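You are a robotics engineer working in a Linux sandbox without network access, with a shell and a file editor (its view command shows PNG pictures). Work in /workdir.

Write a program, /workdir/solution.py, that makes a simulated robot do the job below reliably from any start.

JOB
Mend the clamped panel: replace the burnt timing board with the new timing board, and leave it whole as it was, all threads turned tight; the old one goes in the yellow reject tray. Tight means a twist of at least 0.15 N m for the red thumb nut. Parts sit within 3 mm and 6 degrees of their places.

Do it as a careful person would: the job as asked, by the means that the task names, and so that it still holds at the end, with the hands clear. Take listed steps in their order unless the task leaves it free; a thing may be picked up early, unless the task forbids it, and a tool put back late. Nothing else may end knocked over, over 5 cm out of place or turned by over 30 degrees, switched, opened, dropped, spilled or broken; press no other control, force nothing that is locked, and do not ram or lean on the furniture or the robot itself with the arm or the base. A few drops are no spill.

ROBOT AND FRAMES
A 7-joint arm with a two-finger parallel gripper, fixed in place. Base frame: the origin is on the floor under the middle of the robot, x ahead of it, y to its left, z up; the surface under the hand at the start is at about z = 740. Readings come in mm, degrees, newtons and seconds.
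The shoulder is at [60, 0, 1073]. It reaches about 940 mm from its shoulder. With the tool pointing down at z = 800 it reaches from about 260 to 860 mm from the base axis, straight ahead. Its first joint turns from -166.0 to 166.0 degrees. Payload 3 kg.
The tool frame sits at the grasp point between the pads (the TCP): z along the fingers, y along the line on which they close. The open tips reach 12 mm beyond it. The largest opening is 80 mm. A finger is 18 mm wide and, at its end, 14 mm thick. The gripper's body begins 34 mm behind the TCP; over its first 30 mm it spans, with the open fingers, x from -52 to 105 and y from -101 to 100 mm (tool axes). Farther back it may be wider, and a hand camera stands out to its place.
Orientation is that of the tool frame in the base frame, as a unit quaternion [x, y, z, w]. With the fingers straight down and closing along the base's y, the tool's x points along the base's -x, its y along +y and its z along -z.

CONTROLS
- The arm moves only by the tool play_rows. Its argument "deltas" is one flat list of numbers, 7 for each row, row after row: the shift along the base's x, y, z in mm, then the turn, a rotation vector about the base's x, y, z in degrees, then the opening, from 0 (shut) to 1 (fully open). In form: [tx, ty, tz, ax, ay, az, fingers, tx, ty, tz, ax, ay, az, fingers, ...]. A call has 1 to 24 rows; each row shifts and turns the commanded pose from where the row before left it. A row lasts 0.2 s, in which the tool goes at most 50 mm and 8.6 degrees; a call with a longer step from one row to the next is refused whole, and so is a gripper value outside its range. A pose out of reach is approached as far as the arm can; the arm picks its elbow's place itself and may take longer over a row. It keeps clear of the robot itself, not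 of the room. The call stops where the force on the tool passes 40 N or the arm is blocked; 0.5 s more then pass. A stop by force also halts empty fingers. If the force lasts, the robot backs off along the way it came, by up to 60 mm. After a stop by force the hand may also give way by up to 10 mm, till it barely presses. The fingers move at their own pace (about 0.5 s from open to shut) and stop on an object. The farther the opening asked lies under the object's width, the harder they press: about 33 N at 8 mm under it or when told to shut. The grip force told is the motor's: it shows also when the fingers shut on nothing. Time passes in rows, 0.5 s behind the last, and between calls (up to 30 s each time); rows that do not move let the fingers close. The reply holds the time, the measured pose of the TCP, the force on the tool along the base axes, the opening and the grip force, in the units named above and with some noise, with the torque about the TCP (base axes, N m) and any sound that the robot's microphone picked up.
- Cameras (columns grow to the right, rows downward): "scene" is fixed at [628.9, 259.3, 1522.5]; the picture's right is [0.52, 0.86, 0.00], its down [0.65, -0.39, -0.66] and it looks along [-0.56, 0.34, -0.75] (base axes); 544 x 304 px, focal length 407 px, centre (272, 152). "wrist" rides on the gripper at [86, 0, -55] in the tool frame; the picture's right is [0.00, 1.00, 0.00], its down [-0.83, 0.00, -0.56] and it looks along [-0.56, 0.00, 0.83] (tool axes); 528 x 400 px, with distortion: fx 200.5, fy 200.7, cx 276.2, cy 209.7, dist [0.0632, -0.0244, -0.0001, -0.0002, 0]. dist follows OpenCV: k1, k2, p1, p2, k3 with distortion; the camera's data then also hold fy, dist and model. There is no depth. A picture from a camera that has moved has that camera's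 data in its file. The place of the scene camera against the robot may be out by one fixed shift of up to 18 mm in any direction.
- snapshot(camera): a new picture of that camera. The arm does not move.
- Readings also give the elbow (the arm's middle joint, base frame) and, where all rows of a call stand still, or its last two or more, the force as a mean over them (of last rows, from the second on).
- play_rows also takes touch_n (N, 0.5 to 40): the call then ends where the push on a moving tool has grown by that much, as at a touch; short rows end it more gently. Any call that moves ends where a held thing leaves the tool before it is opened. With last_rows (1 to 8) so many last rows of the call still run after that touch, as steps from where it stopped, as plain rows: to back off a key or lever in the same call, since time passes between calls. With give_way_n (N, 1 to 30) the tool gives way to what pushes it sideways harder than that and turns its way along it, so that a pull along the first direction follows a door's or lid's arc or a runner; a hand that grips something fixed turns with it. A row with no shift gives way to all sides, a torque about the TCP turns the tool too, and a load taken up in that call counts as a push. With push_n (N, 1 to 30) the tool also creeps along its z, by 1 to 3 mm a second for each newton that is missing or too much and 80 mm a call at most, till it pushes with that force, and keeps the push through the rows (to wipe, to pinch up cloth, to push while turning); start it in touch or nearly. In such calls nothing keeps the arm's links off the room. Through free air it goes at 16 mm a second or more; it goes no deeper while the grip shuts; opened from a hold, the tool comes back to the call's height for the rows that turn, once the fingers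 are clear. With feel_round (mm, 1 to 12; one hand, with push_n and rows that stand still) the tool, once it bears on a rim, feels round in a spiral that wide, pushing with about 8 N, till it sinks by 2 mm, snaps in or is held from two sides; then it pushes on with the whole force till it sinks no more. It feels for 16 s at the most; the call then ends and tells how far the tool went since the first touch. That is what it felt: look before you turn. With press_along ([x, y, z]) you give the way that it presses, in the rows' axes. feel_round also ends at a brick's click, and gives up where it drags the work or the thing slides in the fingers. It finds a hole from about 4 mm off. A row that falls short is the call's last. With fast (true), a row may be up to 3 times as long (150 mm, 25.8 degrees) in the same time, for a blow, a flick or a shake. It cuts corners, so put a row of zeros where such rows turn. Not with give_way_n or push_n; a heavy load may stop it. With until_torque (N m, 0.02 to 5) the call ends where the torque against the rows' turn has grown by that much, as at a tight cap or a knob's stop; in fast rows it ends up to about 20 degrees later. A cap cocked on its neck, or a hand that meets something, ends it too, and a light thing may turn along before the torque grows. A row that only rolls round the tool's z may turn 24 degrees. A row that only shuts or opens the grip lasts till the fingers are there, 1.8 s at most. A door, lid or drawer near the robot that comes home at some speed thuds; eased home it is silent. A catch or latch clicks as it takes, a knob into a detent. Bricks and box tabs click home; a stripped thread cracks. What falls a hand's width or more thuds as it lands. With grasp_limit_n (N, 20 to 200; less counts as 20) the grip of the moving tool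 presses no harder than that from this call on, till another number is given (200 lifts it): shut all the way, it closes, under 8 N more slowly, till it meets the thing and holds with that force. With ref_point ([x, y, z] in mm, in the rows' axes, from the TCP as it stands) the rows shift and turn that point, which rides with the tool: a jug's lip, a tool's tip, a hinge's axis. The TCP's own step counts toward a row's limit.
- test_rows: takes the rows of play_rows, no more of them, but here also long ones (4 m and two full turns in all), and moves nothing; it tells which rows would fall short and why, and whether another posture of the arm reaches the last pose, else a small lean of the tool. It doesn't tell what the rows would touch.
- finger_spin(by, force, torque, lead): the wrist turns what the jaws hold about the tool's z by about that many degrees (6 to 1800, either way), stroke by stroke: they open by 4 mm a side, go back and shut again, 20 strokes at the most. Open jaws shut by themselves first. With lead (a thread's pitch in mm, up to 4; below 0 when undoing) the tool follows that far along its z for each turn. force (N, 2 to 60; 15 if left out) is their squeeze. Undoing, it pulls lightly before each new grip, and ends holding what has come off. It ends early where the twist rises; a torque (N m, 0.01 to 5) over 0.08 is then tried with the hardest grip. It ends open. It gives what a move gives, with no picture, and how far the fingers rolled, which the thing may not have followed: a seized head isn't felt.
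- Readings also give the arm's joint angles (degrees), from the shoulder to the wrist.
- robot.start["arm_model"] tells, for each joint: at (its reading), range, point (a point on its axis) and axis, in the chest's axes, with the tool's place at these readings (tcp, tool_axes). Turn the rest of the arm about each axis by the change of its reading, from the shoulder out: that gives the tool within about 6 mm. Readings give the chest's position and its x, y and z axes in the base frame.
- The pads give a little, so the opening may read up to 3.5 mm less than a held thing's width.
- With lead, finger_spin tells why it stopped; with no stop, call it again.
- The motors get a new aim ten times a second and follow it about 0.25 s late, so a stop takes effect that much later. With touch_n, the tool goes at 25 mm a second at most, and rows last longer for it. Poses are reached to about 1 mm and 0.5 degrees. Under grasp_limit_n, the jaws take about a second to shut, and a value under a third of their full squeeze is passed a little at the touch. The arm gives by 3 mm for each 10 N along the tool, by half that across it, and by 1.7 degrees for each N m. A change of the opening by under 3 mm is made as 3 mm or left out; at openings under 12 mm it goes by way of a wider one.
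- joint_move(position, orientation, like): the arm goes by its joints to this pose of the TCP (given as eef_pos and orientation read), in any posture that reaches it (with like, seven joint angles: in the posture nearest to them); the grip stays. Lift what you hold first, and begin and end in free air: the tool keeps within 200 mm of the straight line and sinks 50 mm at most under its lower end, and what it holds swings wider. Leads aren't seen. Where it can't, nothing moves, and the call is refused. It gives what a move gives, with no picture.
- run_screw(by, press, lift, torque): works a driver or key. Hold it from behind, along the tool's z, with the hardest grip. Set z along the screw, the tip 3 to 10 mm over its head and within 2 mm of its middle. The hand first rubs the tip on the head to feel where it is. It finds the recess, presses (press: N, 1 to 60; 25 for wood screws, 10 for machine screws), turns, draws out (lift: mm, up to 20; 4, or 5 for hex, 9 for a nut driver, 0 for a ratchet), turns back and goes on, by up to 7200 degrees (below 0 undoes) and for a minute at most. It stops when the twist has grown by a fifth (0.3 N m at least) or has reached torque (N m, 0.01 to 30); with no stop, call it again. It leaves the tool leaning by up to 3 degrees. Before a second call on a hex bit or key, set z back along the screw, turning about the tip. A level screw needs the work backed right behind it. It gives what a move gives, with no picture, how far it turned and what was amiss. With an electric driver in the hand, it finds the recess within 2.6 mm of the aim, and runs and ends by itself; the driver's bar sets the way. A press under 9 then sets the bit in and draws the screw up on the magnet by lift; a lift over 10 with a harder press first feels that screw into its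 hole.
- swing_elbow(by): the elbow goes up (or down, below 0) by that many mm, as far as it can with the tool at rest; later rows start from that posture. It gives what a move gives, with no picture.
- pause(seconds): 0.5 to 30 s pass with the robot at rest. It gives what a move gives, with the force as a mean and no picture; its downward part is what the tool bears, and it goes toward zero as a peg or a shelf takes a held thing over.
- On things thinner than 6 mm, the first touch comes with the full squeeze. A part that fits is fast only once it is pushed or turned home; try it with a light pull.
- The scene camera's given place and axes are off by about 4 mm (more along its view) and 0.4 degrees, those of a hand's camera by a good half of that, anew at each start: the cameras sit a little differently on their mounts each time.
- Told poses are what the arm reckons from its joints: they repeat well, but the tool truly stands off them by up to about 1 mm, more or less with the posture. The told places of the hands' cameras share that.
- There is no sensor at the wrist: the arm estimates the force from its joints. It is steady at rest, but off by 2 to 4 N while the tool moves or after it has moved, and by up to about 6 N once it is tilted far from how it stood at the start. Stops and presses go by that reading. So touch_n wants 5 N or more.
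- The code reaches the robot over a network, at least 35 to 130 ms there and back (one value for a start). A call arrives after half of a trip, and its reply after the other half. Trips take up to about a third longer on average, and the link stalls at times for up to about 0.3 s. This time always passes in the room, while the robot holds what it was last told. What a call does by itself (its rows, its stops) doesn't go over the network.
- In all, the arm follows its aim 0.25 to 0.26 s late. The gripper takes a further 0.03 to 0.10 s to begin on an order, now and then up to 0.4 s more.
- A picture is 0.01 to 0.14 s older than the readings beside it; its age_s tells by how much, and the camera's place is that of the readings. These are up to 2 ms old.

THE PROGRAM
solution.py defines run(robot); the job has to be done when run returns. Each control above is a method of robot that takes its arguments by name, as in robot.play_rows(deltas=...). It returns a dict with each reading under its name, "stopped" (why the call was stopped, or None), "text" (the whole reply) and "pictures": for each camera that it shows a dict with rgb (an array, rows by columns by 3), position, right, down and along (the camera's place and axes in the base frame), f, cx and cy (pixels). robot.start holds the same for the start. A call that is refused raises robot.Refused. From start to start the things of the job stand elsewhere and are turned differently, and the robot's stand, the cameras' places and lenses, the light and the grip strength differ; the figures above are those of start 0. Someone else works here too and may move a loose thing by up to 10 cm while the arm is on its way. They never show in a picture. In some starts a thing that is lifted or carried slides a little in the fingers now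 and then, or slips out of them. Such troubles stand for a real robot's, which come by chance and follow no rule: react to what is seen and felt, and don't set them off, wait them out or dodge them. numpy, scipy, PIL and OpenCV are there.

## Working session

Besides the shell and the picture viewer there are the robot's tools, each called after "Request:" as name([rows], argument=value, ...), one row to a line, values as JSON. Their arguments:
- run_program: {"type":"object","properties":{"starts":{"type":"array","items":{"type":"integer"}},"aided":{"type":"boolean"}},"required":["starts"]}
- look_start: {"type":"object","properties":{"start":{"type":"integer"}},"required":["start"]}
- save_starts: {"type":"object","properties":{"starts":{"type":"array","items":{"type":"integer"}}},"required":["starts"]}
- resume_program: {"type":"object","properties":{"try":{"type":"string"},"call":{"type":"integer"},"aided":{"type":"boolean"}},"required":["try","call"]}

Start 0 reads:
time: 0.0
eef_pos: [124.1, 361.0, 1063.9]
orientation: [0.0, 1.0, -0.001, 0.0]
ft_force: [0.0, 0.0, 0.0]
wrist_torque: [0.0, 0.0, 0.0]
grip_width: 79.9
finger_force: 0.1
joint angles: [78.3, -31.9, 1.5, 150.8, 0.9, 61.1, 79.2]
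elbow: [37.9, -94.1, 1384.9]
chest position: [-0.0, 0.0, 1073.1]
chest axes: [[1.0, 0.0, 0.0], [0.0, 1.0, 0.0], [0.0, 0.0, 1.0]]
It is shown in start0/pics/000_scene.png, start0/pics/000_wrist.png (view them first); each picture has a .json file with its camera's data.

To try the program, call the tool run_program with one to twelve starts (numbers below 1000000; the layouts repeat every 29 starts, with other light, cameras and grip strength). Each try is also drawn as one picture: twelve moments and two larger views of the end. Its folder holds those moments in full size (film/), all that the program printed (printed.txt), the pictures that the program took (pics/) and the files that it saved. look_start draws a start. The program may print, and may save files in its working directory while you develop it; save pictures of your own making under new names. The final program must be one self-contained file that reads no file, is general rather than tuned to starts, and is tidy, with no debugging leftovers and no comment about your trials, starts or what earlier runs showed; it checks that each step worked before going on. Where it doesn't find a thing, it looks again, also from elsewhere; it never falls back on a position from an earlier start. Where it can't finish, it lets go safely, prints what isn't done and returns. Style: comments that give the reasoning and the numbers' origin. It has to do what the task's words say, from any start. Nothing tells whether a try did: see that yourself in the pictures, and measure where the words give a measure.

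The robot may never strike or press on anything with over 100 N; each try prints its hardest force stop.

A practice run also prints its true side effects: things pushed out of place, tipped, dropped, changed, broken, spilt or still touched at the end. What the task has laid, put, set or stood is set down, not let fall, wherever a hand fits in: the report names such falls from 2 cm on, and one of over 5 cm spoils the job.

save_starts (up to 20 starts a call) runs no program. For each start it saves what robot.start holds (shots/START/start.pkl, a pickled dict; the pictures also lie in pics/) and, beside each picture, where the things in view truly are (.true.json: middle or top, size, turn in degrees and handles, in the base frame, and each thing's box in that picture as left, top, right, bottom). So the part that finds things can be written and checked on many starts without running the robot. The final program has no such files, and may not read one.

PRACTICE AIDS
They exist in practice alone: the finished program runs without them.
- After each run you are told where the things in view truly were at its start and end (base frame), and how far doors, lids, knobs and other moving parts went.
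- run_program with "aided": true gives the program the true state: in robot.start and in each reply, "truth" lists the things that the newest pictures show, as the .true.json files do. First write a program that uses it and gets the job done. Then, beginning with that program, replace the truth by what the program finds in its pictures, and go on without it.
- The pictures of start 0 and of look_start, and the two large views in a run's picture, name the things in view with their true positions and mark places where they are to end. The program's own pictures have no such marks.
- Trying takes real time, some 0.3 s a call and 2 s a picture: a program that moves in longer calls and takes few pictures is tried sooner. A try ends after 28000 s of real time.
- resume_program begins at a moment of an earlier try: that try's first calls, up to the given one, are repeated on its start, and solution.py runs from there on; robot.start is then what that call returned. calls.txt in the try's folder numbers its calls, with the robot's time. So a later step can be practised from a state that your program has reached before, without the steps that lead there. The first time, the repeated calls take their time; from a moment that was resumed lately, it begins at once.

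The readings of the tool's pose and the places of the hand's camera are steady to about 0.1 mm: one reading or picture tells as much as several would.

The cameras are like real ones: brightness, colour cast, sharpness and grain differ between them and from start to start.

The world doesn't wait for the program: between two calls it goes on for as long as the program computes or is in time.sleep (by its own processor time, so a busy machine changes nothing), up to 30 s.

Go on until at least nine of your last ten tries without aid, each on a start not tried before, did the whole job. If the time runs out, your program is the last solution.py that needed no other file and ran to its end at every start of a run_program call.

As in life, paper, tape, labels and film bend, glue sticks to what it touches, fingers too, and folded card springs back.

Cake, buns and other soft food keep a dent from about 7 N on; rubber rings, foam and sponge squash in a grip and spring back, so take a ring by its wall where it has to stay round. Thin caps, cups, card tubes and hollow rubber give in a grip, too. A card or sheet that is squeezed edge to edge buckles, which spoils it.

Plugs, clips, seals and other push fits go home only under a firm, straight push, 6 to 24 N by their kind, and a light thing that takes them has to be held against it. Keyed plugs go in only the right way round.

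```bash
cd /workdir; ls -laR . | head -50; cat start0/pics/*.json; nproc; python3 -c "import sys, cv2, scipy, numpy; print(sys.version, cv2.__version__, scipy.__version__, numpy.__version__)"
```

```text
.:
total 16
drwxr-xr-x  4 agent agent 4096 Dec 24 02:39 .
drwxr-xr-x 22 root  root  4096 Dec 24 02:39 ..
drwxr-xr-x  2 agent agent 4096 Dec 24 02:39 pics
drwxr-xr-x  3 agent agent 4096 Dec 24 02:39 start0

./pics:
total 8
drwxr-xr-x 2 agent agent 4096 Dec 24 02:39 .
drwxr-xr-x 4 agent agent 4096 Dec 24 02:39 ..

./start0:
total 12
drwxr-xr-x 3 agent agent 4096 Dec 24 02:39 .
drwxr-xr-x 4 agent agent 4096 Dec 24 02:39 ..
drwxr-xr-x 2 agent agent 4096 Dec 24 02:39 pics

./start0/pics:
total 608
drwxr-xr-x 2 agent agent   4096 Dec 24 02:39 .
drwxr-xr-x 3 agent agent   4096 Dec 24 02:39 ..
-rw-r--r-- 1 agent agent    194 Jan  1  1970 000_scene.json
-rw-r--r-- 1 agent agent 298407 Jan  1  1970 000_scene.png
-rw-r--r-- 1 agent agent    273 Jan  1  1970 000_wrist.json
-rw-r--r-- 1 agent agent 304561 Jan  1  1970 000_wrist.png
{"position": [628.9, 259.3, 1522.5], "right": [0.515, 0.8572, 0.0], "down": [0.6456, -0.3879, -0.6577], "along": [-0.5638, 0.3388, -0.7532], "f": 407.3, "cx": 272.0, "cy": 152.0, "age_s": 0.098}{"position": [38.7, 361.2, 1118.4], "right": [0.0004, 1.0, -0.0017], "down": [0.8272, 0.0006, 0.5618], "along": [0.5618, -0.0016, -0.8272], "f": 200.5, "cx": 276.2, "cy": 209.7, "fy": 200.7, "dist": [0.0632, -0.0244, -0.0001, -0.0002, 0], "model": "radial", "age_s": 0.097}2
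3.13.15 (main, Aug  5 2026, 12:25:43) [GCC 15.3.0] 4.12.0 1.16.1 2.3.5
```

View /workdir/start0/pics/000_scene.png

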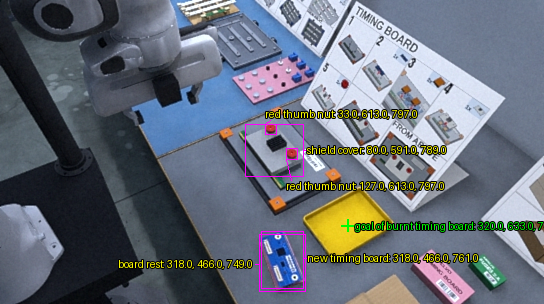

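View /workdir/start0/pics/000_wrist.png

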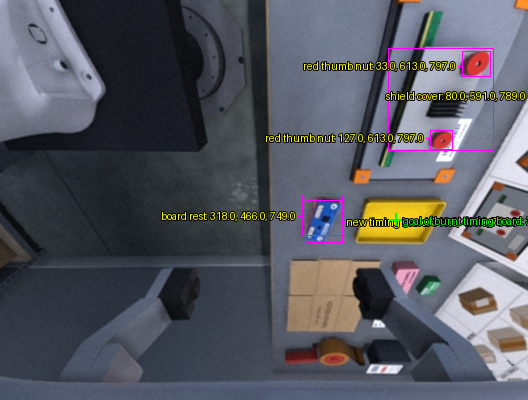

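Request:
save_starts(starts=[0,1,2,3,4,5,6,7,8,9,10,11,12,13,14,15,16,17,18,19])

```text
shots/0: start.pkl, pics/000_scene.true.json, pics/000_wrist.true.json
shots/1: start.pkl, pics/000_scene.true.json, pics/000_wrist.true.json
shots/2: start.pkl, pics/000_scene.true.json, pics/000_wrist.true.json
shots/3: start.pkl, pics/000_scene.true.json, pics/000_wrist.true.json
shots/4: start.pkl, pics/000_scene.true.json, pics/000_wrist.true.json
shots/5: start.pkl, pics/000_scene.true.json, pics/000_wrist.true.json
shots/6: start.pkl, pics/000_scene.true.json, pics/000_wrist.true.json
shots/7: start.pkl, pics/000_scene.true.json, pics/000_wrist.true.json
shots/8: start.pkl, pics/000_scene.true.json, pics/000_wrist.true.json
shots/9: start.pkl, pics/000_scene.true.json, pics/000_wrist.true.json
shots/10: start.pkl, pics/000_scene.true.json, pics/000_wrist.true.json
shots/11: start.pkl, pics/000_scene.true.json, pics/000_wrist.true.json
shots/12: start.pkl, pics/000_scene.true.json, pics/000_wrist.true.json
shots/13: start.pkl, pics/000_scene.true.json, pics/000_wrist.true.json
shots/14: start.pkl, pics/000_scene.true.json, pics/000_wrist.true.json
shots/15: start.pkl, pics/000_scene.true.json, pics/000_wrist.true.json
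shots/16: start.pkl, pics/000_scene.true.json, pics/000_wrist.true.json
shots/17: start.pkl, pics/000_scene.true.json, pics/000_wrist.true.json
shots/18: start.pkl, pics/000_scene.true.json, pics/000_wrist.true.json
shots/19: start.pkl, pics/000_scene.true.json, pics/000_wrist.true.json
```

Request:
look_start(start=1)

```text
time: 0.0
eef_pos: [366.3, 279.9, 1089.6]
orientation: [0.0, 1.0, 0.0, 0.0]
ft_force: [0.0, 0.0, 0.0]
wrist_torque: [0.0, 0.0, 0.0]
grip_width: 79.9
finger_force: 0.0
joint angles: [41.5, -24.0, 0.8, 140.7, 0.4, 63.4, 42.1]
elbow: [19.1, -34.0, 1395.1]
chest position: [-0.2, 0.1, 1073.2]
chest axes: [[1.0, 0.0, 0.0], [0.0, 1.0, 0.0], [0.0, 0.0, 1.0]]
pictures: runs/002_start1/pics/000_scene.png, runs/002_start1/pics/000_wrist.png
```

```bash
cd /workdir; ls -R shots/0 runs; cat shots/0/pics/*.true.json; echo; python3 -c "
import pickle
s=pickle.load(open('shots/0/start.pkl','rb'))
for k,v in s.items():
    if k=='pictures':
        for c,p in v.items():
            print(c,{a:(b if a!='rgb' else b.shape) for a,b in p.items()})
    else: print(k,v)
"
```

```text
runs:
002_start1

runs/002_start1:
pics

runs/002_start1/pics:
000_scene.json
000_scene.png
000_wrist.json
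000_wrist.png

shots/0:
pics
start.pkl

shots/0/pics:
000_scene.json
000_scene.png
000_scene.true.json
000_wrist.json
000_wrist.png
000_wrist.true.json
{"time_s": 0.0, "things": [{"name": "new timing board", "centre": [318.0, 466.0, 761.0], "size": [112.0, 50.0, 5.0], "yaw": -12.0, "tilt": 0, "foot_top_z": [758.0, 763.0], "box": [261, 231, 303, 288]}, {"name": "shield cover", "centre": [80.0, 591.0, 789.0], "size": [128.0, 85.0, 32.0], "yaw": 0.0, "tilt": 0, "foot_top_z": [773.0, 805.0], "box": [245, 124, 303, 176]}, {"name": "red thumb nut", "centre": [33.0, 613.0, 797.0], "size": [26.0, 26.0, 14.0], "yaw": 0.0, "tilt": 0, "foot_top_z": [790.0, 804.0], "box": [265, 124, 276, 134]}, {"name": "red thumb nut", "centre": [127.0, 613.0, 797.0], "size": [26.0, 26.0, 14.0], "yaw": 0.0, "tilt": 0, "foot_top_z": [790.0, 804.0], "box": [286, 148, 297, 159]}, {"name": "yellow reject tray", "top": [320.0, 633.0, 744.0], "size": [106.0, 150.0], "yaw": -180.0}, {"name": "board rest", "centre": [318.0, 466.0, 749.0], "size": [110.0, 60.0, 18.0], "yaw": -12.0, "tilt": 0, "foot_top_z": [740.0, 758.0], "box": [259, 234, 305, 291]}]}{"time_s": 0.0, "things": [{"name": "new timing board", "centre": [318.0, 466.0, 761.0], "size": [112.0, 50.0, 5.0], "yaw": -12.0, "tilt": 0, "foot_top_z": [758.0, 763.0], "box": [305, 200, 342, 242]}, {"name": "shield cover", "centre": [80.0, 591.0, 789.0], "size": [128.0, 85.0, 32.0], "yaw": 0.0, "tilt": 0, "foot_top_z": [773.0, 805.0], "box": [388, 48, 493, 150]}, {"name": "red thumb nut", "centre": [33.0, 613.0, 797.0], "size": [26.0, 26.0, 14.0], "yaw": 0.0, "tilt": 0, "foot_top_z": [790.0, 804.0], "box": [462, 51, 490, 76]}, {"name": "red thumb nut", "centre": [127.0, 613.0, 797.0], "size": [26.0, 26.0, 14.0], "yaw": 0.0, "tilt": 0, "foot_top_z": [790.0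, 804.0], "box": [430, 130, 452, 149]}, {"name": "yellow reject tray", "top": [320.0, 633.0, 744.0], "size": [106.0, 150.0], "yaw": -180.0}, {"name": "board rest", "centre": [318.0, 466.0, 749.0], "size": [110.0, 60.0, 18.0], "yaw": -12.0, "tilt": 0, "foot_top_z": [740.0, 758.0], "box": [302, 195, 342, 235]}]}
stopped None
text time: 0.0
eef_pos: [124.1, 361.0, 1063.9]
orientation: [0.0, 1.0, -0.001, 0.0]
ft_force: [0.0, 0.0, 0.0]
wrist_torque: [0.0, 0.0, 0.0]
grip_width: 79.9
finger_force: 0.1
joint angles: [78.3, -31.9, 1.5, 150.8, 0.9, 61.1, 79.2]
elbow: [37.9, -94.1, 1384.9]
chest position: [-0.0, 0.0, 1073.1]
chest axes: [[1.0, 0.0, 0.0], [0.0, 1.0, 0.0], [0.0, 0.0, 1.0]]
time 0.0
eef_pos [124.1, 361.0, 1063.9]
orientation [0.0, 1.0, -0.001, 0.0]
ft_force [0.0, 0.0, 0.0]
wrist_torque [0.0, 0.0, 0.0]
grip_width 79.9
finger_force 0.1
joint angles [78.3, -31.9, 1.5, 150.8, 0.9, 61.1, 79.2]
elbow [37.9, -94.1, 1384.9]
chest position [-0.0, 0.0, 1073.1]
chest axes [[1.0, 0.0, 0.0], [0.0, 1.0, 0.0], [0.0, 0.0, 1.0]]
scene {'position': array([ 628.9,  259.3, 1522.5]), 'right': array([0.515 , 0.8572, 0.    ]), 'down': array([ 0.6456, -0.3879, -0.6577]), 'along': array([-0.5638,  0.3388, -0.7532]), 'f': 407.3, 'cx': 272.0, 'cy': 152.0, 'age_s': 0.098, 'rgb': (304, 544, 3)}
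wrist {'position': array([  38.7,  361.2, 1118.4]), 'right': array([ 4.0e-04,  1.0e+00, -1.7e-03]), 'down': array([8.272e-01, 6.000e-04, 5.618e-01]), 'along': array([ 0.5618, -0.0016, -0.8272]), 'f': 200.5, 'cx': 276.2, 'cy': 209.7, 'fy': 200.7, 'dist': array([ 0.0632, -0.0244, -0.0001, -0.0002,  0.    ]), 'model': 'radial', 'age_s': 0.097, 'rgb': (400, 528, 3)}
arm_model {'at': [78.34, -31.88, 1.51, 150.84, 0.93, 61.1, 79.21], 'range': [[-164.0, 164.0], [-99.0, 99.0], [-164.0, 164.0], [6.0, 174.0], [-164.0, 164.0], [-33.0, 179.0], [-209.0, 119.0]], 'point': [[60.0, 0.0, 0.0], [60.0, 0.0, 0.0], [26.3, -163.4, 268.3], [38.3, -94.4, 311.9], [107.6, 275.1, 198.1], [107.6, 275.1, 198.1], [124.1, 361.4, 90.9]], 'axis': [[0.0, 0.0, 1.0], [-0.9794, 0.2021, 0.0], [-0.1068, -0.5172, 0.8492], [-0.9835, 0.1802, -0.0139], [0.1643, 0.8593, -0.4844], [-0.9822, 0.1879, 0.0003], [-0.0006, -0.0012, -1.0]], 'slides': [False, False, False, False, False, False, False], 'tcp': [124.0, 361.2, -9.1], 'tool_axes': [[-1.0, 0.0007, 0.0006], [0.0007, 1.0, -0.0012], [-0.0006, -0.0012, -1.0]]}
```

View /workdir/runs/002_start1/pics/000_scene.png

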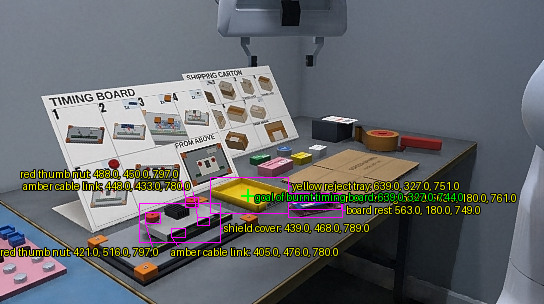

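```bash
cd /workdir; python3 -c "
import pickle,json
import numpy as np
from PIL import Image
for i in range(20):
    s=pickle.load(open(f'shots/{i}/start.pkl','rb'))
    print('---',i,s['eef_pos'],s['orientation'],s['joint angles'], s['chest position'], s['pictures']['scene']['position'], s['pictures']['scene']['f'], s['pictures']['scene']['rgb'].shape, s['pictures']['wrist']['f'], s['pictures']['wrist']['rgb'].shape)
    t=json.load(open(f'shots/{i}/pics/000_scene.true.json'))
    for th in t['things']:
        print('   ',th['name'],th.get('centre',th.get('top')),th['size'],th['yaw'],th.get('foot_top_z'))
ims=[pickle.load(open(f'shots/{i}/start.pkl','rb'))['pictures']['scene']['rgb'] for i in range(20)]
for k in range(2):
    rows=[np.hstack(ims[k*12+r*3:k*12+r*3+3]+[np.zeros_like(ims[0])]*(3-len(ims[k*12+r*3:k*12+r*3+3]))) for r in range(4)]
    Image.fromarray(np.vstack(rows)).save(f'pics/scenes{k}.png')
ims=[pickle.load(open(f'shots/{i}/start.pkl','rb'))['pictures']['wrist']['rgb'] for i in range(20)]
rows=[np.hstack(ims[r*4:r*4+4]) for r in range(5)]
Image.fromarray(np.vstack(rows)).save(f'pics/wrists.png')
"
```

```text
--- 0 [124.1, 361.0, 1063.9] [0.0, 1.0, -0.001, 0.0] [78.3, -31.9, 1.5, 150.8, 0.9, 61.1, 79.2] [-0.0, 0.0, 1073.1] [ 628.9  259.3 1522.5] 407.3 (304, 544, 3) 200.5 (400, 528, 3)
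    new timing board [318.0, 466.0, 761.0] [112.0, 50.0, 5.0] -12.0 [758.0, 763.0]
    shield cover [80.0, 591.0, 789.0] [128.0, 85.0, 32.0] 0.0 [773.0, 805.0]
    red thumb nut [33.0, 613.0, 797.0] [26.0, 26.0, 14.0] 0.0 [790.0, 804.0]
    red thumb nut [127.0, 613.0, 797.0] [26.0, 26.0, 14.0] 0.0 [790.0, 804.0]
    yellow reject tray [320.0, 633.0, 744.0] [106.0, 150.0] -180.0 None
    board rest [318.0, 466.0, 749.0] [110.0, 60.0, 18.0] -12.0 [740.0, 758.0]
--- 1 [366.3, 279.9, 1089.6] [0.0, 1.0, 0.0, 0.0] [41.5, -24.0, 0.8, 140.7, 0.4, 63.4, 42.1] [-0.2, 0.1, 1073.2] [-309.2  360.2 1143.6] 417.6 (304, 544, 3) 200.5 (400, 528, 3)
    new timing board [563.0, 180.0, 761.0] [112.0, 50.0, 5.0] -70.0 [758.0, 763.0]
    shield cover [439.0, 468.0, 789.0] [128.0, 85.0, 32.0] -45.0 [773.0, 805.0]
    amber cable link [405.0, 476.0, 780.0] [26.0, 31.0, 9.0] -45.0 [775.0, 784.0]
    amber cable link [448.0, 433.0, 780.0] [26.0, 31.0, 9.0] -45.0 [775.0, 784.0]
    red thumb nut [421.0, 516.0, 797.0] [26.0, 26.0, 14.0] -45.0 [790.0, 804.0]
    red thumb nut [488.0, 450.0, 797.0] [26.0, 26.0, 14.0] -45.0 [790.0, 804.0]
    yellow reject tray [639.0, 327.0, 744.0] [106.0, 150.0] 135.0 None
    board rest [563.0, 180.0, 749.0] [110.0, 60.0, 18.0] -70.0 [740.0, 758.0]
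    yellow reject tray [639.0, 327.0, 751.0] [115.0, 160.0, 22.0] -45.0 [740.0, 762.0]
--- 2 [438.6, 92.9, 1037.0] [0.001, 1.0, 0.0, 0.0] [12.5, -25.4, 1.2, 150.0, 0.6, 55.5, 13.3] [-0.2, 0.1, 1072.9] [-222.4  443.1 1120.7] 417.6 (304, 544, 3) 200.5 (400, 528, 3)
    new timing board [647.0, 212.0, 761.0] [112.0, 50.0, 5.0] -13.0 [758.0, 763.0]
    shield cover [546.0, 503.0, 789.0] [128.0, 85.0, 32.0] -45.0 [773.0, 805.0]
    amber cable link [511.0, 511.0, 780.0] [26.0, 31.0, 9.0] -45.0 [775.0, 784.0]
    amber cable link [554.0, 469.0, 780.0] [26.0, 31.0, 9.0] -45.0 [775.0, 784.0]
    red thumb nut [528.0, 552.0, 797.0] [26.0, 26.0, 14.0] -45.0 [790.0, 804.0]
    red thumb nut [594.0, 485.0, 797.0] [26.0, 26.0, 14.0] -45.0 [790.0, 804.0]
    yellow reject tray [745.0, 363.0, 744.0] [106.0, 150.0] 135.0 None
    board rest [647.0, 212.0, 749.0] [110.0, 60.0, 18.0] -13.0 [740.0, 758.0]Traceback (most recent call last):
  File "<string>", line 10, in <module>
    print('   ',th['name'],th.get('centre',th.get('top')),th['size'],th['yaw'],th.get('foot_top_z'))
                                                          ~~^^^^^^^^
KeyError: 'size'
```

View /workdir/pics/scenes0.png

```text
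The path /workdir/pics/scenes0.png does not exist. Please provide a valid path.
```

View /workdir/pics/wrists.png

```text
The path /workdir/pics/wrists.png does not exist. Please provide a valid path.
```

```bash
cd /workdir; python3 -c "
import pickle,json
import numpy as np
from PIL import Image
for i in range(20):
    s=pickle.load(open(f'shots/{i}/start.pkl','rb'))
    print('---',i,s['eef_pos'],s['orientation'],s['joint angles'], s['chest position'], s['pictures']['scene']['position'], s['pictures']['scene']['f'], s['pictures']['scene']['rgb'].shape, s['pictures']['wrist']['f'], s['pictures']['wrist']['rgb'].shape)
    t=json.load(open(f'shots/{i}/pics/000_scene.true.json'))
    for th in t['things']:
        if 'size' not in th: print('   ',th); continue
        print('   ',th['name'],th.get('centre',th.get('top')),th['size'],th['yaw'],th.get('foot_top_z'))
ims=[pickle.load(open(f'shots/{i}/start.pkl','rb'))['pictures']['scene']['rgb'] for i in range(20)]
for k in range(2):
    rows=[np.hstack(ims[k*12+r*3:k*12+r*3+3]+[np.zeros_like(ims[0])]*(3-len(ims[k*12+r*3:k*12+r*3+3]))) for r in range(4)]
    Image.fromarray(np.vstack(rows)).save(f'pics/scenes{k}.png')
ims=[pickle.load(open(f'shots/{i}/start.pkl','rb'))['pictures']['wrist']['rgb'] for i in range(20)]
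rows=[np.hstack(ims[r*4:r*4+4]) for r in range(5)]
Image.fromarray(np.vstack(rows)).save(f'pics/wrists.png')
"
```

```text
--- 0 [124.1, 361.0, 1063.9] [0.0, 1.0, -0.001, 0.0] [78.3, -31.9, 1.5, 150.8, 0.9, 61.1, 79.2] [-0.0, 0.0, 1073.1] [ 628.9  259.3 1522.5] 407.3 (304, 544, 3) 200.5 (400, 528, 3)
    new timing board [318.0, 466.0, 761.0] [112.0, 50.0, 5.0] -12.0 [758.0, 763.0]
    shield cover [80.0, 591.0, 789.0] [128.0, 85.0, 32.0] 0.0 [773.0, 805.0]
    red thumb nut [33.0, 613.0, 797.0] [26.0, 26.0, 14.0] 0.0 [790.0, 804.0]
    red thumb nut [127.0, 613.0, 797.0] [26.0, 26.0, 14.0] 0.0 [790.0, 804.0]
    yellow reject tray [320.0, 633.0, 744.0] [106.0, 150.0] -180.0 None
    board rest [318.0, 466.0, 749.0] [110.0, 60.0, 18.0] -12.0 [740.0, 758.0]
--- 1 [366.3, 279.9, 1089.6] [0.0, 1.0, 0.0, 0.0] [41.5, -24.0, 0.8, 140.7, 0.4, 63.4, 42.1] [-0.2, 0.1, 1073.2] [-309.2  360.2 1143.6] 417.6 (304, 544, 3) 200.5 (400, 528, 3)
    new timing board [563.0, 180.0, 761.0] [112.0, 50.0, 5.0] -70.0 [758.0, 763.0]
    shield cover [439.0, 468.0, 789.0] [128.0, 85.0, 32.0] -45.0 [773.0, 805.0]
    amber cable link [405.0, 476.0, 780.0] [26.0, 31.0, 9.0] -45.0 [775.0, 784.0]
    amber cable link [448.0, 433.0, 780.0] [26.0, 31.0, 9.0] -45.0 [775.0, 784.0]
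    red thumb nut [421.0, 516.0, 797.0] [26.0, 26.0, 14.0] -45.0 [790.0, 804.0]
    red thumb nut [488.0, 450.0, 797.0] [26.0, 26.0, 14.0] -45.0 [790.0, 804.0]
    yellow reject tray [639.0, 327.0, 744.0] [106.0, 150.0] 135.0 None
    board rest [563.0, 180.0, 749.0] [110.0, 60.0, 18.0] -70.0 [740.0, 758.0]
    yellow reject tray [639.0, 327.0, 751.0] [115.0, 160.0, 22.0] -45.0 [740.0, 762.0]
--- 2 [438.6, 92.9, 1037.0] [0.001, 1.0, 0.0, 0.0] [12.5, -25.4, 1.2, 150.0, 0.6, 55.5, 13.3] [-0.2, 0.1, 1072.9] [-222.4  443.1 1120.7] 417.6 (304, 544, 3) 200.5 (400, 528, 3)
    new timing board [647.0, 212.0, 761.0] [112.0, 50.0, 5.0] -13.0 [758.0, 763.0]
    shield cover [546.0, 503.0, 789.0] [128.0, 85.0, 32.0] -45.0 [773.0, 805.0]
    amber cable link [511.0, 511.0, 780.0] [26.0, 31.0, 9.0] -45.0 [775.0, 784.0]
    amber cable link [554.0, 469.0, 780.0] [26.0, 31.0, 9.0] -45.0 [775.0, 784.0]
    red thumb nut [528.0, 552.0, 797.0] [26.0, 26.0, 14.0] -45.0 [790.0, 804.0]
    red thumb nut [594.0, 485.0, 797.0] [26.0, 26.0, 14.0] -45.0 [790.0, 804.0]
    yellow reject tray [745.0, 363.0, 744.0] [106.0, 150.0] 135.0 None
    board rest [647.0, 212.0, 749.0] [110.0, 60.0, 18.0] -13.0 [740.0, 758.0]
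    {'name': 'small brown carton left bottom flap', 'centre': [759.0, 80.0, 748.0], 'handles': [[755.0, 42.0, 749.0]], 'moves': 'turns', 'axis': [0.71, -0.71, 0.03], 'pivot': [786.0, 107.0, 748.0], 'now': 0.0, 'shut_open': [90.0, 0.0], 'box': [329, 174, 380, 198]}
--- 3 [-115.4, 497.4, 1038.0] [0.0, 1.0, 0.0, 0.0] [92.2, -1.5, 17.2, 125.3, 0.5, 56.1, 109.0] [0.1, -0.0, 1073.0] [ 810.9  -91.3 1080.8] 417.6 (304, 544, 3) 200.5 (400, 528, 3)
    new timing board [364.0, 433.0, 761.0] [112.0, 50.0, 5.0] 0.0 [758.0, 763.0]
    shield cover [180.0, 591.0, 789.0] [128.0, 85.0, 32.0] 0.0 [773.0, 805.0]
    amber cable link [150.0, 573.0, 780.0] [26.0, 31.0, 9.0] 0.0 [775.0, 784.0]
    amber cable link [210.0, 573.0, 780.0] [26.0, 31.0, 9.0] 0.0 [775.0, 784.0]
    red thumb nut [133.0, 613.0, 797.0] [26.0, 26.0, 14.0] 0.0 [790.0, 804.0]
    red thumb nut [227.0, 613.0, 797.0] [26.0, 26.0, 14.0] 0.0 [790.0, 804.0]
    yellow reject tray [420.0, 633.0, 744.0] [106.0, 150.0] -180.0 None
    clear lens [-126.0, 668.0, 755.0] [19.0, 19.0, 10.0] -180.0 [750.0, 760.0]
    clear lens [-82.0, 668.0, 755.0] [19.0, 19.0, 10.0] -180.0 [750.0, 760.0]
    clear lens [-38.0, 668.0, 755.0] [19.0, 19.0, 10.0] -180.0 [750.0, 760.0]
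    clear lens [-126.0, 713.0, 755.0] [19.0, 19.0, 10.0] -180.0 [750.0, 760.0]
    clear lens [-82.0, 713.0, 755.0] [19.0, 19.0, 10.0] -180.0 [750.0, 760.0]
    clear lens [-38.0, 713.0, 755.0] [19.0, 19.0, 10.0] -180.0 [750.0, 760.0]
    push rivet [-126.0, 758.0, 751.0] [13.0, 13.0, 16.0] -180.0 [743.0, 759.0]
    push rivet [-82.0, 758.0, 751.0] [13.0, 13.0, 16.0] -180.0 [743.0, 759.0]
    push rivet [-38.0, 758.0, 751.0] [13.0, 13.0, 16.0] -180.0 [743.0, 759.0]
--- 4 [340.2, 345.6, 1098.7] [0.0, 1.0, 0.0, 0.0] [50.5, -18.9, 0.4, 134.7, 0.1, 64.2, 50.8] [0.1, 0.0, 1072.8] [ 686.4  -72.4 1098.1] 417.6 (304, 544, 3) 200.5 (400, 528, 3)
    new timing board [175.0, 417.0, 761.0] [112.0, 50.0, 5.0] -18.0 [758.0, 763.0]
    shield cover [30.0, 591.0, 789.0] [128.0, 85.0, 32.0] 0.0 [773.0, 805.0]
    amber cable link [0.0, 573.0, 780.0] [26.0, 31.0, 9.0] 0.0 [775.0, 784.0]
    amber cable link [60.0, 573.0, 780.0] [26.0, 31.0, 9.0] 0.0 [775.0, 784.0]
    red thumb nut [-17.0, 613.0, 797.0] [26.0, 26.0, 14.0] 0.0 [790.0, 804.0]
    red thumb nut [77.0, 613.0, 797.0] [26.0, 26.0, 14.0] 0.0 [790.0, 804.0]
    yellow reject tray [270.0, 633.0, 744.0] [106.0, 150.0] -180.0 None
    {'name': 'small brown carton left bottom flap', 'centre': [480.0, 443.0, 748.0], 'handles': [[504.0, 413.0, 749.0]], 'moves': 'turns', 'axis': [1.0, 0.0, 0.03], 'pivot': [480.0, 481.0, 748.0], 'now': 0.0, 'shut_open': [90.0, 0.0], 'box': [382, 277, 478, 304]}
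    board rest [175.0, 417.0, 749.0] [110.0, 60.0, 18.0] -18.0 [740.0, 758.0]
    {'name': 'small brown carton front bottom flap', 'centre': [515.0, 439.0, 742.0], 'handles': [[479.0, 409.0, 742.0]], 'moves': 'turns', 'axis': [-1.0, 0.0, 0.0], 'pivot': [515.0, 477.0, 742.0], 'now': 0.0, 'shut_open': [90.0, 0.0], 'box': [380, 298, 395, 304]}
    {'name': 'small brown carton left wall', 'centre': [480.0, 523.0, 748.0], 'moves': 'turns', 'axis': [0.0, -1.0, 0.0], 'pivot': [555.0, 523.0, 749.0], 'now': 2.0, 'shut_open': [90.0, 0.0], 'box': [406, 259, 530, 304]}
    small brown carton [515.0, 523.0, 742.0] [220.0, 91.0, 4.0] 0.0 [740.0, 743.0]
--- 5 [116.6, 543.5, 1086.2] [-0.001, 1.0, 0.002, 0.0] [83.3, -0.9, 0.7, 117.4, 0.1, 63.4, 83.9] [0.1, 0.1, 1073.0] [ 486.6 -330.1 1477. ] 417.6 (304, 544, 3) 200.5 (400, 528, 3)
    new timing board [361.0, 222.0, 761.0] [112.0, 50.0, 5.0] -41.0 [758.0, 763.0]
    shield cover [404.0, 432.0, 789.0] [128.0, 85.0, 32.0] -45.0 [773.0, 805.0]
    red thumb nut [386.0, 481.0, 797.0] [26.0, 26.0, 14.0] -45.0 [790.0, 804.0]
    red thumb nut [453.0, 414.0, 797.0] [26.0, 26.0, 14.0] -45.0 [790.0, 804.0]
    yellow reject tray [603.0, 292.0, 744.0] [106.0, 150.0] 135.0 None
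    clear lens [273.0, 672.0, 755.0] [19.0, 19.0, 10.0] 135.0 [750.0, 760.0]
    clear lens [242.0, 703.0, 755.0] [19.0, 19.0, 10.0] 135.0 [750.0, 760.0]
    clear lens [304.0, 641.0, 755.0] [19.0, 19.0, 10.0] 135.0 [750.0, 760.0]
    clear lens [305.0, 704.0, 755.0] [19.0, 19.0, 10.0] 135.0 [750.0, 760.0]
    clear lens [274.0, 735.0, 755.0] [19.0, 19.0, 10.0] 135.0 [750.0, 760.0]
    clear lens [336.0, 672.0, 755.0] [19.0, 19.0, 10.0] 135.0 [750.0, 760.0]
    push rivet [337.0, 735.0, 751.0] [13.0, 13.0, 16.0] 135.0 [743.0, 759.0]
    push rivet [305.0, 767.0, 751.0] [13.0, 13.0, 16.0] 135.0 [743.0, 759.0]
    push rivet [368.0, 704.0, 751.0] [13.0, 13.0, 16.0] 135.0 [743.0, 759.0]
    pink parts mat [337.0, 735.0, 745.0] [128.0, 220.0, 10.0] -45.0 [740.0, 750.0]
--- 6 [-138.5, 364.0, 1110.7] [0.001, 1.0, 0.001, -0.001] [55.2, -44.4, 52.0, 136.2, 34.5, 77.4, 89.2] [-0.1, -0.1, 1072.9] [ 526.9  205.1 1536.9] 389.7 (304, 544, 3) 200.5 (400, 528, 3)
    new timing board [330.0, 550.0, 761.0] [112.0, 50.0, 5.0] -6.0 [758.0, 763.0]
    shield cover [80.0, 691.0, 789.0] [128.0, 85.0, 32.0] 0.0 [773.0, 805.0]
    red thumb nut [33.0, 713.0, 797.0] [26.0, 26.0, 14.0] 0.0 [790.0, 804.0]
    red thumb nut [127.0, 713.0, 797.0] [26.0, 26.0, 14.0] 0.0 [790.0, 804.0]
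    yellow reject tray [320.0, 733.0, 744.0] [106.0, 150.0] 180.0 None
--- 7 [105.0, 380.8, 1045.4] [0.001, 1.0, 0.0, 0.0] [76.6, -27.5, 6.5, 150.2, 3.6, 57.2, 80.5] [0.1, 0.2, 1073.0] [ 729.9  369.6 1402.7] 397.0 (304, 544, 3) 200.5 (400, 528, 3)
    new timing board [271.0, 522.0, 761.0] [112.0, 50.0, 5.0] 31.0 [758.0, 763.0]
    shield cover [30.0, 641.0, 789.0] [128.0, 85.0, 32.0] 0.0 [773.0, 805.0]
    red thumb nut [-17.0, 663.0, 797.0] [26.0, 26.0, 14.0] 0.0 [790.0, 804.0]
    red thumb nut [77.0, 663.0, 797.0] [26.0, 26.0, 14.0] 0.0 [790.0, 804.0]
    yellow reject tray [270.0, 683.0, 744.0] [106.0, 150.0] 180.0 None
    board rest [271.0, 522.0, 749.0] [110.0, 60.0, 18.0] 31.0 [740.0, 758.0]
--- 8 [217.8, 322.8, 1008.3] [0.0, 1.0, 0.0, 0.0] [63.1, -28.9, 0.9, 157.4, 0.6, 51.5, 63.5] [-0.2, 0.1, 1073.0] [-751.4 -115.2 1195.2] 417.6 (304, 544, 3) 200.5 (400, 528, 3)
    new timing board [299.0, 550.0, 761.0] [112.0, 50.0, 5.0] 2.0 [758.0, 763.0]
    shield cover [30.0, 641.0, 789.0] [128.0, 85.0, 32.0] 0.0 [773.0, 805.0]
    amber cable link [60.0, 623.0, 780.0] [26.0, 31.0, 9.0] 0.0 [775.0, 784.0]
    red thumb nut [-17.0, 663.0, 797.0] [26.0, 26.0, 14.0] 0.0 [790.0, 804.0]
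    red thumb nut [77.0, 663.0, 797.0] [26.0, 26.0, 14.0] 0.0 [790.0, 804.0]
    yellow reject tray [270.0, 683.0, 744.0] [106.0, 150.0] 180.0 None
    board rest [299.0, 550.0, 749.0] [110.0, 60.0, 18.0] 2.0 [740.0, 758.0]
    {'name': 'small brown carton left bottom flap', 'centre': [480.0, 493.0, 748.0], 'handles': [[504.0, 463.0, 749.0]], 'moves': 'turns', 'axis': [1.0, 0.0, 0.03], 'pivot': [480.0, 531.0, 748.0], 'now': 0.0, 'shut_open': [90.0, 0.0]}
    {'name': 'small brown carton front bottom flap', 'centre': [515.0, 489.0, 742.0], 'handles': [[480.0, 459.0, 742.0]], 'moves': 'turns', 'axis': [-1.0, 0.0, 0.0], 'pivot': [515.0, 527.0, 742.0], 'now': 0.0, 'shut_open': [90.0, 0.0]}
    {'name': 'small brown carton left wall', 'centre': [480.0, 573.0, 748.0], 'moves': 'turns', 'axis': [0.0, -1.0, 0.0], 'pivot': [555.0, 573.0, 749.0], 'now': 2.0, 'shut_open': [90.0, 0.0], 'box': [297, 171, 326, 187]}
    yellow reject tray [270.0, 683.0, 751.0] [115.0, 160.0, 22.0] 0.0 [740.0, 762.0]
--- 9 [-50.5, 482.3, 1092.6] [0.001, 1.0, -0.001, 0.0] [43.0, -18.2, 55.5, 126.1, 16.5, 65.4, 90.2] [-0.1, -0.1, 1073.2] [ 681.8  355.7 1505.9] 385.0 (304, 544, 3) 200.5 (400, 528, 3)
    new timing board [399.0, 568.0, 761.0] [112.0, 50.0, 5.0] 20.0 [758.0, 763.0]
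    shield cover [130.0, 691.0, 789.0] [128.0, 85.0, 32.0] 0.0 [773.0, 805.0]
    red thumb nut [83.0, 713.0, 797.0] [26.0, 26.0, 14.0] 0.0 [790.0, 804.0]
    red thumb nut [177.0, 713.0, 797.0] [26.0, 26.0, 14.0] 0.0 [790.0, 804.0]
    yellow reject tray [370.0, 733.0, 744.0] [106.0, 150.0] 180.0 None
    clear lens [-88.0, 768.0, 755.0] [19.0, 19.0, 10.0] 180.0 [750.0, 760.0]
    clear lens [-132.0, 768.0, 755.0] [19.0, 19.0, 10.0] 180.0 [750.0, 760.0]
--- 10 [188.2, 459.0, 1010.1] [0.0, 1.0, 0.0, 0.0] [74.1, -7.6, 0.3, 137.0, 0.1, 50.7, 74.4] [-0.0, 0.0, 1072.8] [ 869.4  154.9 1084. ] 417.6 (304, 544, 3) 200.5 (400, 528, 3)
    new timing board [339.0, 569.0, 761.0] [112.0, 50.0, 5.0] -14.0 [758.0, 763.0]
    shield cover [130.0, 691.0, 789.0] [128.0, 85.0, 32.0] 0.0 [773.0, 805.0]
    amber cable link [160.0, 673.0, 780.0] [26.0, 31.0, 9.0] 0.0 [775.0, 784.0]
    red thumb nut [83.0, 713.0, 797.0] [26.0, 26.0, 14.0] 0.0 [790.0, 804.0]
    red thumb nut [177.0, 713.0, 797.0] [26.0, 26.0, 14.0] 0.0 [790.0, 804.0]
    yellow reject tray [370.0, 733.0, 744.0] [106.0, 150.0] 180.0 None
    board rest [339.0, 569.0, 749.0] [110.0, 60.0, 18.0] -14.0 [740.0, 758.0]
    yellow reject tray [370.0, 733.0, 751.0] [115.0, 160.0, 22.0] 0.0 [740.0, 762.0]
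--- 11 [-68.0, 372.2, 1060.6] [0.001, 1.0, 0.0, 0.0] [92.9, -27.3, 15.2, 147.0, 8.0, 59.8, 102.5] [0.0, 0.1, 1073.2] [ 794.7  125.2 1068.4] 417.6 (304, 544, 3) 200.5 (400, 528, 3)
    new timing board [363.0, 584.0, 761.0] [112.0, 50.0, 5.0] 5.0 [758.0, 763.0]
    shield cover [80.0, 691.0, 789.0] [128.0, 85.0, 32.0] 0.0 [773.0, 805.0]
    amber cable link [50.0, 673.0, 780.0] [26.0, 31.0, 9.0] 0.0 [775.0, 784.0]
    amber cable link [110.0, 673.0, 780.0] [26.0, 31.0, 9.0] 0.0 [775.0, 784.0]
    red thumb nut [33.0, 713.0, 797.0] [26.0, 26.0, 14.0] 0.0 [790.0, 804.0]
    red thumb nut [127.0, 713.0, 797.0] [26.0, 26.0, 14.0] 0.0 [790.0, 804.0]
    yellow reject tray [320.0, 733.0, 744.0] [106.0, 150.0] -180.0 None
--- 12 [-6.0, 416.7, 1078.6] [0.0, 1.0, 0.0, 0.0] [60.2, -27.5, 35.6, 140.2, 17.4, 63.8, 84.7] [-0.1, 0.2, 1073.1] [ 686.9  -87.  1114.2] 417.6 (304, 544, 3) 200.5 (400, 528, 3)
    new timing board [250.0, 462.0, 761.0] [112.0, 50.0, 5.0] -9.0 [758.0, 763.0]
    shield cover [80.0, 641.0, 789.0] [128.0, 85.0, 32.0] 0.0 [773.0, 805.0]
    amber cable link [50.0, 623.0, 780.0] [26.0, 31.0, 9.0] 0.0 [775.0, 784.0]
    amber cable link [110.0, 623.0, 780.0] [26.0, 31.0, 9.0] 0.0 [775.0, 784.0]
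    red thumb nut [33.0, 663.0, 797.0] [26.0, 26.0, 14.0] 0.0 [790.0, 804.0]
    red thumb nut [127.0, 663.0, 797.0] [26.0, 26.0, 14.0] 0.0 [790.0, 804.0]
    yellow reject tray [320.0, 683.0, 744.0] [106.0, 150.0] 180.0 None
    board rest [250.0, 462.0, 749.0] [110.0, 60.0, 18.0] -9.0 [740.0, 758.0]
--- 13 [-252.2, 336.0, 1051.9] [0.0, 1.0, 0.0, 0.0] [57.3, -41.0, 67.2, 134.3, 40.2, 69.8, 101.9] [0.1, 0.0, 1073.1] [-543.   -25.6 1092.6] 417.6 (304, 544, 3) 200.5 (400, 528, 3)
    new timing board [214.0, 527.0, 761.0] [112.0, 50.0, 5.0] 27.0 [758.0, 763.0]
    shield cover [30.0, 691.0, 789.0] [128.0, 85.0, 32.0] 0.0 [773.0, 805.0]
    amber cable link [0.0, 673.0, 780.0] [26.0, 31.0, 9.0] 0.0 [775.0, 784.0]
    amber cable link [60.0, 673.0, 780.0] [26.0, 31.0, 9.0] 0.0 [775.0, 784.0]
    red thumb nut [-17.0, 713.0, 797.0] [26.0, 26.0, 14.0] 0.0 [790.0, 804.0]
    red thumb nut [77.0, 713.0, 797.0] [26.0, 26.0, 14.0] 0.0 [790.0, 804.0]
    yellow reject tray [270.0, 733.0, 744.0] [106.0, 150.0] 180.0 None
--- 14 [368.6, 421.2, 1057.9] [0.0, 1.0, 0.0, 0.0] [53.3, -3.5, 0.5, 124.7, 0.0, 58.8, 53.8] [-0.2, 0.1, 1073.0] [-254.   366.8 1455.1] 406.1 (304, 544, 3) 200.5 (400, 528, 3)
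    new timing board [452.0, 547.0, 761.0] [112.0, 50.0, 5.0] -12.0 [758.0, 763.0]
    shield cover [180.0, 641.0, 789.0] [128.0, 85.0, 32.0] 0.0 [773.0, 805.0]
    red thumb nut [133.0, 663.0, 797.0] [26.0, 26.0, 14.0] 0.0 [790.0, 804.0]
    red thumb nut [227.0, 663.0, 797.0] [26.0, 26.0, 14.0] 0.0 [790.0, 804.0]
    yellow reject tray [420.0, 683.0, 744.0] [106.0, 150.0] -180.0 None
    board rest [452.0, 547.0, 749.0] [110.0, 60.0, 18.0] -12.0 [740.0, 758.0]
    yellow reject tray [420.0, 683.0, 751.0] [115.0, 160.0, 22.0] 0.0 [740.0, 762.0]
    {'name': 'small brown carton left bottom flap', 'centre': [630.0, 493.0, 748.0], 'handles': [[654.0, 463.0, 749.0]], 'moves': 'turns', 'axis': [1.0, 0.0, 0.03], 'pivot': [630.0, 531.0, 748.0], 'now': 0.0, 'shut_open': [90.0, 0.0], 'box': [317, 85, 357, 124]}
    {'name': 'small brown carton left wall', 'centre': [630.0, 573.0, 748.0], 'moves': 'turns', 'axis': [0.0, -1.0, 0.0], 'pivot': [705.0, 573.0, 749.0], 'now': 2.0, 'shut_open': [90.0, 0.0], 'box': [286, 78, 331, 118]}
    {'name': 'small brown carton front bottom flap', 'centre': [665.0, 489.0, 742.0], 'handles': [[629.0, 459.0, 742.0]], 'moves': 'turns', 'axis': [-1.0, 0.0, 0.0], 'pivot': [665.0, 527.0, 742.0], 'now': 0.0, 'shut_open': [90.0, 0.0], 'box': [319, 81, 362, 126]}
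--- 15 [276.8, 436.1, 1020.4] [-0.001, 1.0, -0.001, 0.0] [63.5, -6.8, 0.1, 134.4, 0.0, 52.4, 63.5] [0.0, -0.1, 1072.9] [ 775.6   46.4 1324.6] 417.6 (304, 544, 3) 200.5 (400, 528, 3)
    new timing board [357.0, 476.0, 761.0] [112.0, 50.0, 5.0] 19.0 [758.0, 763.0]
    shield cover [180.0, 641.0, 789.0] [128.0, 85.0, 32.0] 0.0 [773.0, 805.0]
    red thumb nut [133.0, 663.0, 797.0] [26.0, 26.0, 14.0] 0.0 [790.0, 804.0]
    red thumb nut [227.0, 663.0, 797.0] [26.0, 26.0, 14.0] 0.0 [790.0, 804.0]
    yellow reject tray [420.0, 683.0, 744.0] [106.0, 150.0] 180.0 None
    board rest [357.0, 476.0, 749.0] [110.0, 60.0, 18.0] 19.0 [740.0, 758.0]
    yellow reject tray [420.0, 683.0, 751.0] [115.0, 160.0, 22.0] 0.0 [740.0, 762.0]
    {'name': 'small brown carton left bottom flap', 'centre': [630.0, 493.0, 748.0], 'handles': [[654.0, 463.0, 749.0]], 'moves': 'turns', 'axis': [1.0, 0.0, 0.03], 'pivot': [630.0, 531.0, 748.0], 'now': 0.0, 'shut_open': [90.0, 0.0], 'box': [364, 293, 391, 304]}
--- 16 [-2.1, 470.5, 1063.0] [0.0, 1.0, 0.0, -0.001] [51.0, -16.8, 44.2, 132.9, 13.5, 60.0, 87.0] [-0.1, -0.1, 1073.0] [ 987.6  -77.2 1223.3] 417.6 (304, 544, 3) 200.5 (400, 528, 3)
    new timing board [159.0, 538.0, 761.0] [112.0, 50.0, 5.0] -10.0 [758.0, 763.0]
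    shield cover [30.0, 691.0, 789.0] [128.0, 85.0, 32.0] 0.0 [773.0, 805.0]
    red thumb nut [-17.0, 713.0, 797.0] [26.0, 26.0, 14.0] 0.0 [790.0, 804.0]
    red thumb nut [77.0, 713.0, 797.0] [26.0, 26.0, 14.0] 0.0 [790.0, 804.0]
    yellow reject tray [270.0, 733.0, 744.0] [106.0, 150.0] -180.0 None
    board rest [159.0, 538.0, 749.0] [110.0, 60.0, 18.0] -10.0 [740.0, 758.0]
--- 17 [368.8, 421.2, 1020.6] [0.0, 1.0, 0.0, 0.0] [53.4, -1.0, 0.3, 127.7, 0.0, 53.4, 53.7] [0.1, -0.1, 1072.9] [ 782.6  151.6 1054.1] 417.6 (304, 544, 3) 200.5 (400, 528, 3)
    new timing board [247.0, 530.0, 761.0] [112.0, 50.0, 5.0] 24.0 [758.0, 763.0]
    shield cover [30.0, 641.0, 789.0] [128.0, 85.0, 32.0] 0.0 [773.0, 805.0]
    amber cable link [60.0, 623.0, 780.0] [26.0, 31.0, 9.0] 0.0 [775.0, 784.0]
    red thumb nut [-17.0, 663.0, 797.0] [26.0, 26.0, 14.0] 0.0 [790.0, 804.0]
    red thumb nut [77.0, 663.0, 797.0] [26.0, 26.0, 14.0] 0.0 [790.0, 804.0]
    yellow reject tray [270.0, 683.0, 744.0] [106.0, 150.0] -180.0 None
    {'name': 'small brown carton left bottom flap', 'centre': [480.0, 493.0, 748.0], 'handles': [[504.0, 463.0, 749.0]], 'moves': 'turns', 'axis': [1.0, 0.0, 0.03], 'pivot': [480.0, 531.0, 748.0], 'now': 0.0, 'shut_open': [90.0, 0.0], 'box': [307, 280, 394, 304]}
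    board rest [247.0, 530.0, 749.0] [110.0, 60.0, 18.0] 24.0 [740.0, 758.0]
    {'name': 'small brown carton front bottom flap', 'centre': [515.0, 489.0, 742.0], 'handles': [[479.0, 459.0, 742.0]], 'moves': 'turns', 'axis': [-1.0, 0.0, 0.0], 'pivot': [515.0, 527.0, 742.0], 'now': 0.0, 'shut_open': [90.0, 0.0], 'box': [304, 299, 314, 304]}
    {'name': 'small brown carton left wall', 'centre': [480.0, 573.0, 748.0], 'moves': 'turns', 'axis': [0.0, -1.0, 0.0], 'pivot': [555.0, 573.0, 749.0], 'now': 2.0, 'shut_open': [90.0, 0.0], 'box': [348, 263, 479, 304]}
    small brown carton [515.0, 573.0, 742.0] [220.0, 91.0, 4.0] 0.0 [740.0, 743.0]
    {'name': 'small brown carton left top flap', 'centre': [480.0, 653.0, 748.0], 'handles': [[480.0, 683.0, 748.0]], 'moves': 'turns', 'axis': [-1.0, 0.0, -0.03], 'pivot': [480.0, 615.0, 748.0], 'now': 0.0, 'shut_open': [90.0, 0.0], 'box': [392, 251, 519, 304]}
    yellow reject tray [270.0, 683.0, 751.0] [115.0, 160.0, 22.0] 0.0 [740.0, 762.0]
    {'name': 'small brown carton front top flap', 'centre': [515.0, 657.0, 742.0], 'handles': [[515.0, 687.0, 742.0]], 'moves': 'turns', 'axis': [1.0, 0.0, 0.0], 'pivot': [515.0, 619.0, 742.0], 'now': 0.0, 'shut_open': [90.0, 0.0], 'box': [496, 292, 518, 304]}
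    {'name': 'small brown carton back bottom flap', 'centre': [665.0, 489.0, 751.0], 'handles': [[701.0, 459.0, 751.0]], 'moves': 'turns', 'axis': [1.0, 0.0, 0.0], 'pivot': [665.0, 527.0, 751.0], 'now': 0.0, 'shut_open': [90.0, 0.0]}
    {'name': 'small brown carton back wall', 'centre': [665.0, 573.0, 751.0], 'moves': 'turns', 'axis': [0.0, -1.0, 0.0], 'pivot': [775.0, 573.0, 749.0], 'now': 178.0, 'shut_open': [90.0, 0.0]}
--- 18 [374.1, 131.0, 1023.9] [0.0, 1.0, 0.0, 0.0] [22.1, -34.5, 0.6, 159.0, 0.4, 55.5, 22.3] [-0.0, 0.0, 1073.0] [ 584.  -139.3 1489.1] 414.4 (304, 544, 3) 200.5 (400, 528, 3)
    new timing board [626.0, 285.0, 761.0] [112.0, 50.0, 5.0] -56.0 [758.0, 763.0]
    shield cover [510.0, 538.0, 789.0] [128.0, 85.0, 32.0] -45.0 [773.0, 805.0]
    amber cable link [476.0, 547.0, 780.0] [26.0, 31.0, 9.0] -45.0 [775.0, 784.0]
    amber cable link [518.0, 504.0, 780.0] [26.0, 31.0, 9.0] -45.0 [775.0, 784.0]
    red thumb nut [492.0, 587.0, 797.0] [26.0, 26.0, 14.0] -45.0 [790.0, 804.0]
    red thumb nut [559.0, 520.0, 797.0] [26.0, 26.0, 14.0] -45.0 [790.0, 804.0]
    yellow reject tray [709.0, 398.0, 744.0] [106.0, 150.0] 135.0 None
    board rest [626.0, 285.0, 749.0] [110.0, 60.0, 18.0] -56.0 [740.0, 758.0]
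    {'name': 'small brown carton left bottom flap', 'centre': [723.0, 115.0, 748.0], 'handles': [[719.0, 77.0, 749.0]], 'moves': 'turns', 'axis': [0.71, -0.71, 0.03], 'pivot': [750.0, 142.0, 748.0], 'now': 0.0, 'shut_open': [90.0, 0.0]}
--- 19 [353.9, 135.9, 1098.8] [0.0, 1.0, 0.0, 0.0] [57.7, -48.2, -27.7, 151.9, -21.1, 74.0, 44.6] [0.0, -0.1, 1073.1] [-253.8  282.7 1561.6] 417.6 (304, 544, 3) 200.5 (400, 528, 3)
    new timing board [426.0, 457.0, 761.0] [112.0, 50.0, 5.0] -6.0 [758.0, 763.0]
    shield cover [180.0, 591.0, 789.0] [128.0, 85.0, 32.0] 0.0 [773.0, 805.0]
    amber cable link [210.0, 573.0, 780.0] [26.0, 31.0, 9.0] 0.0 [775.0, 784.0]
    red thumb nut [133.0, 613.0, 797.0] [26.0, 26.0, 14.0] 0.0 [790.0, 804.0]
    red thumb nut [227.0, 613.0, 797.0] [26.0, 26.0, 14.0] 0.0 [790.0, 804.0]
    yellow reject tray [420.0, 633.0, 744.0] [106.0, 150.0] -180.0 None
```

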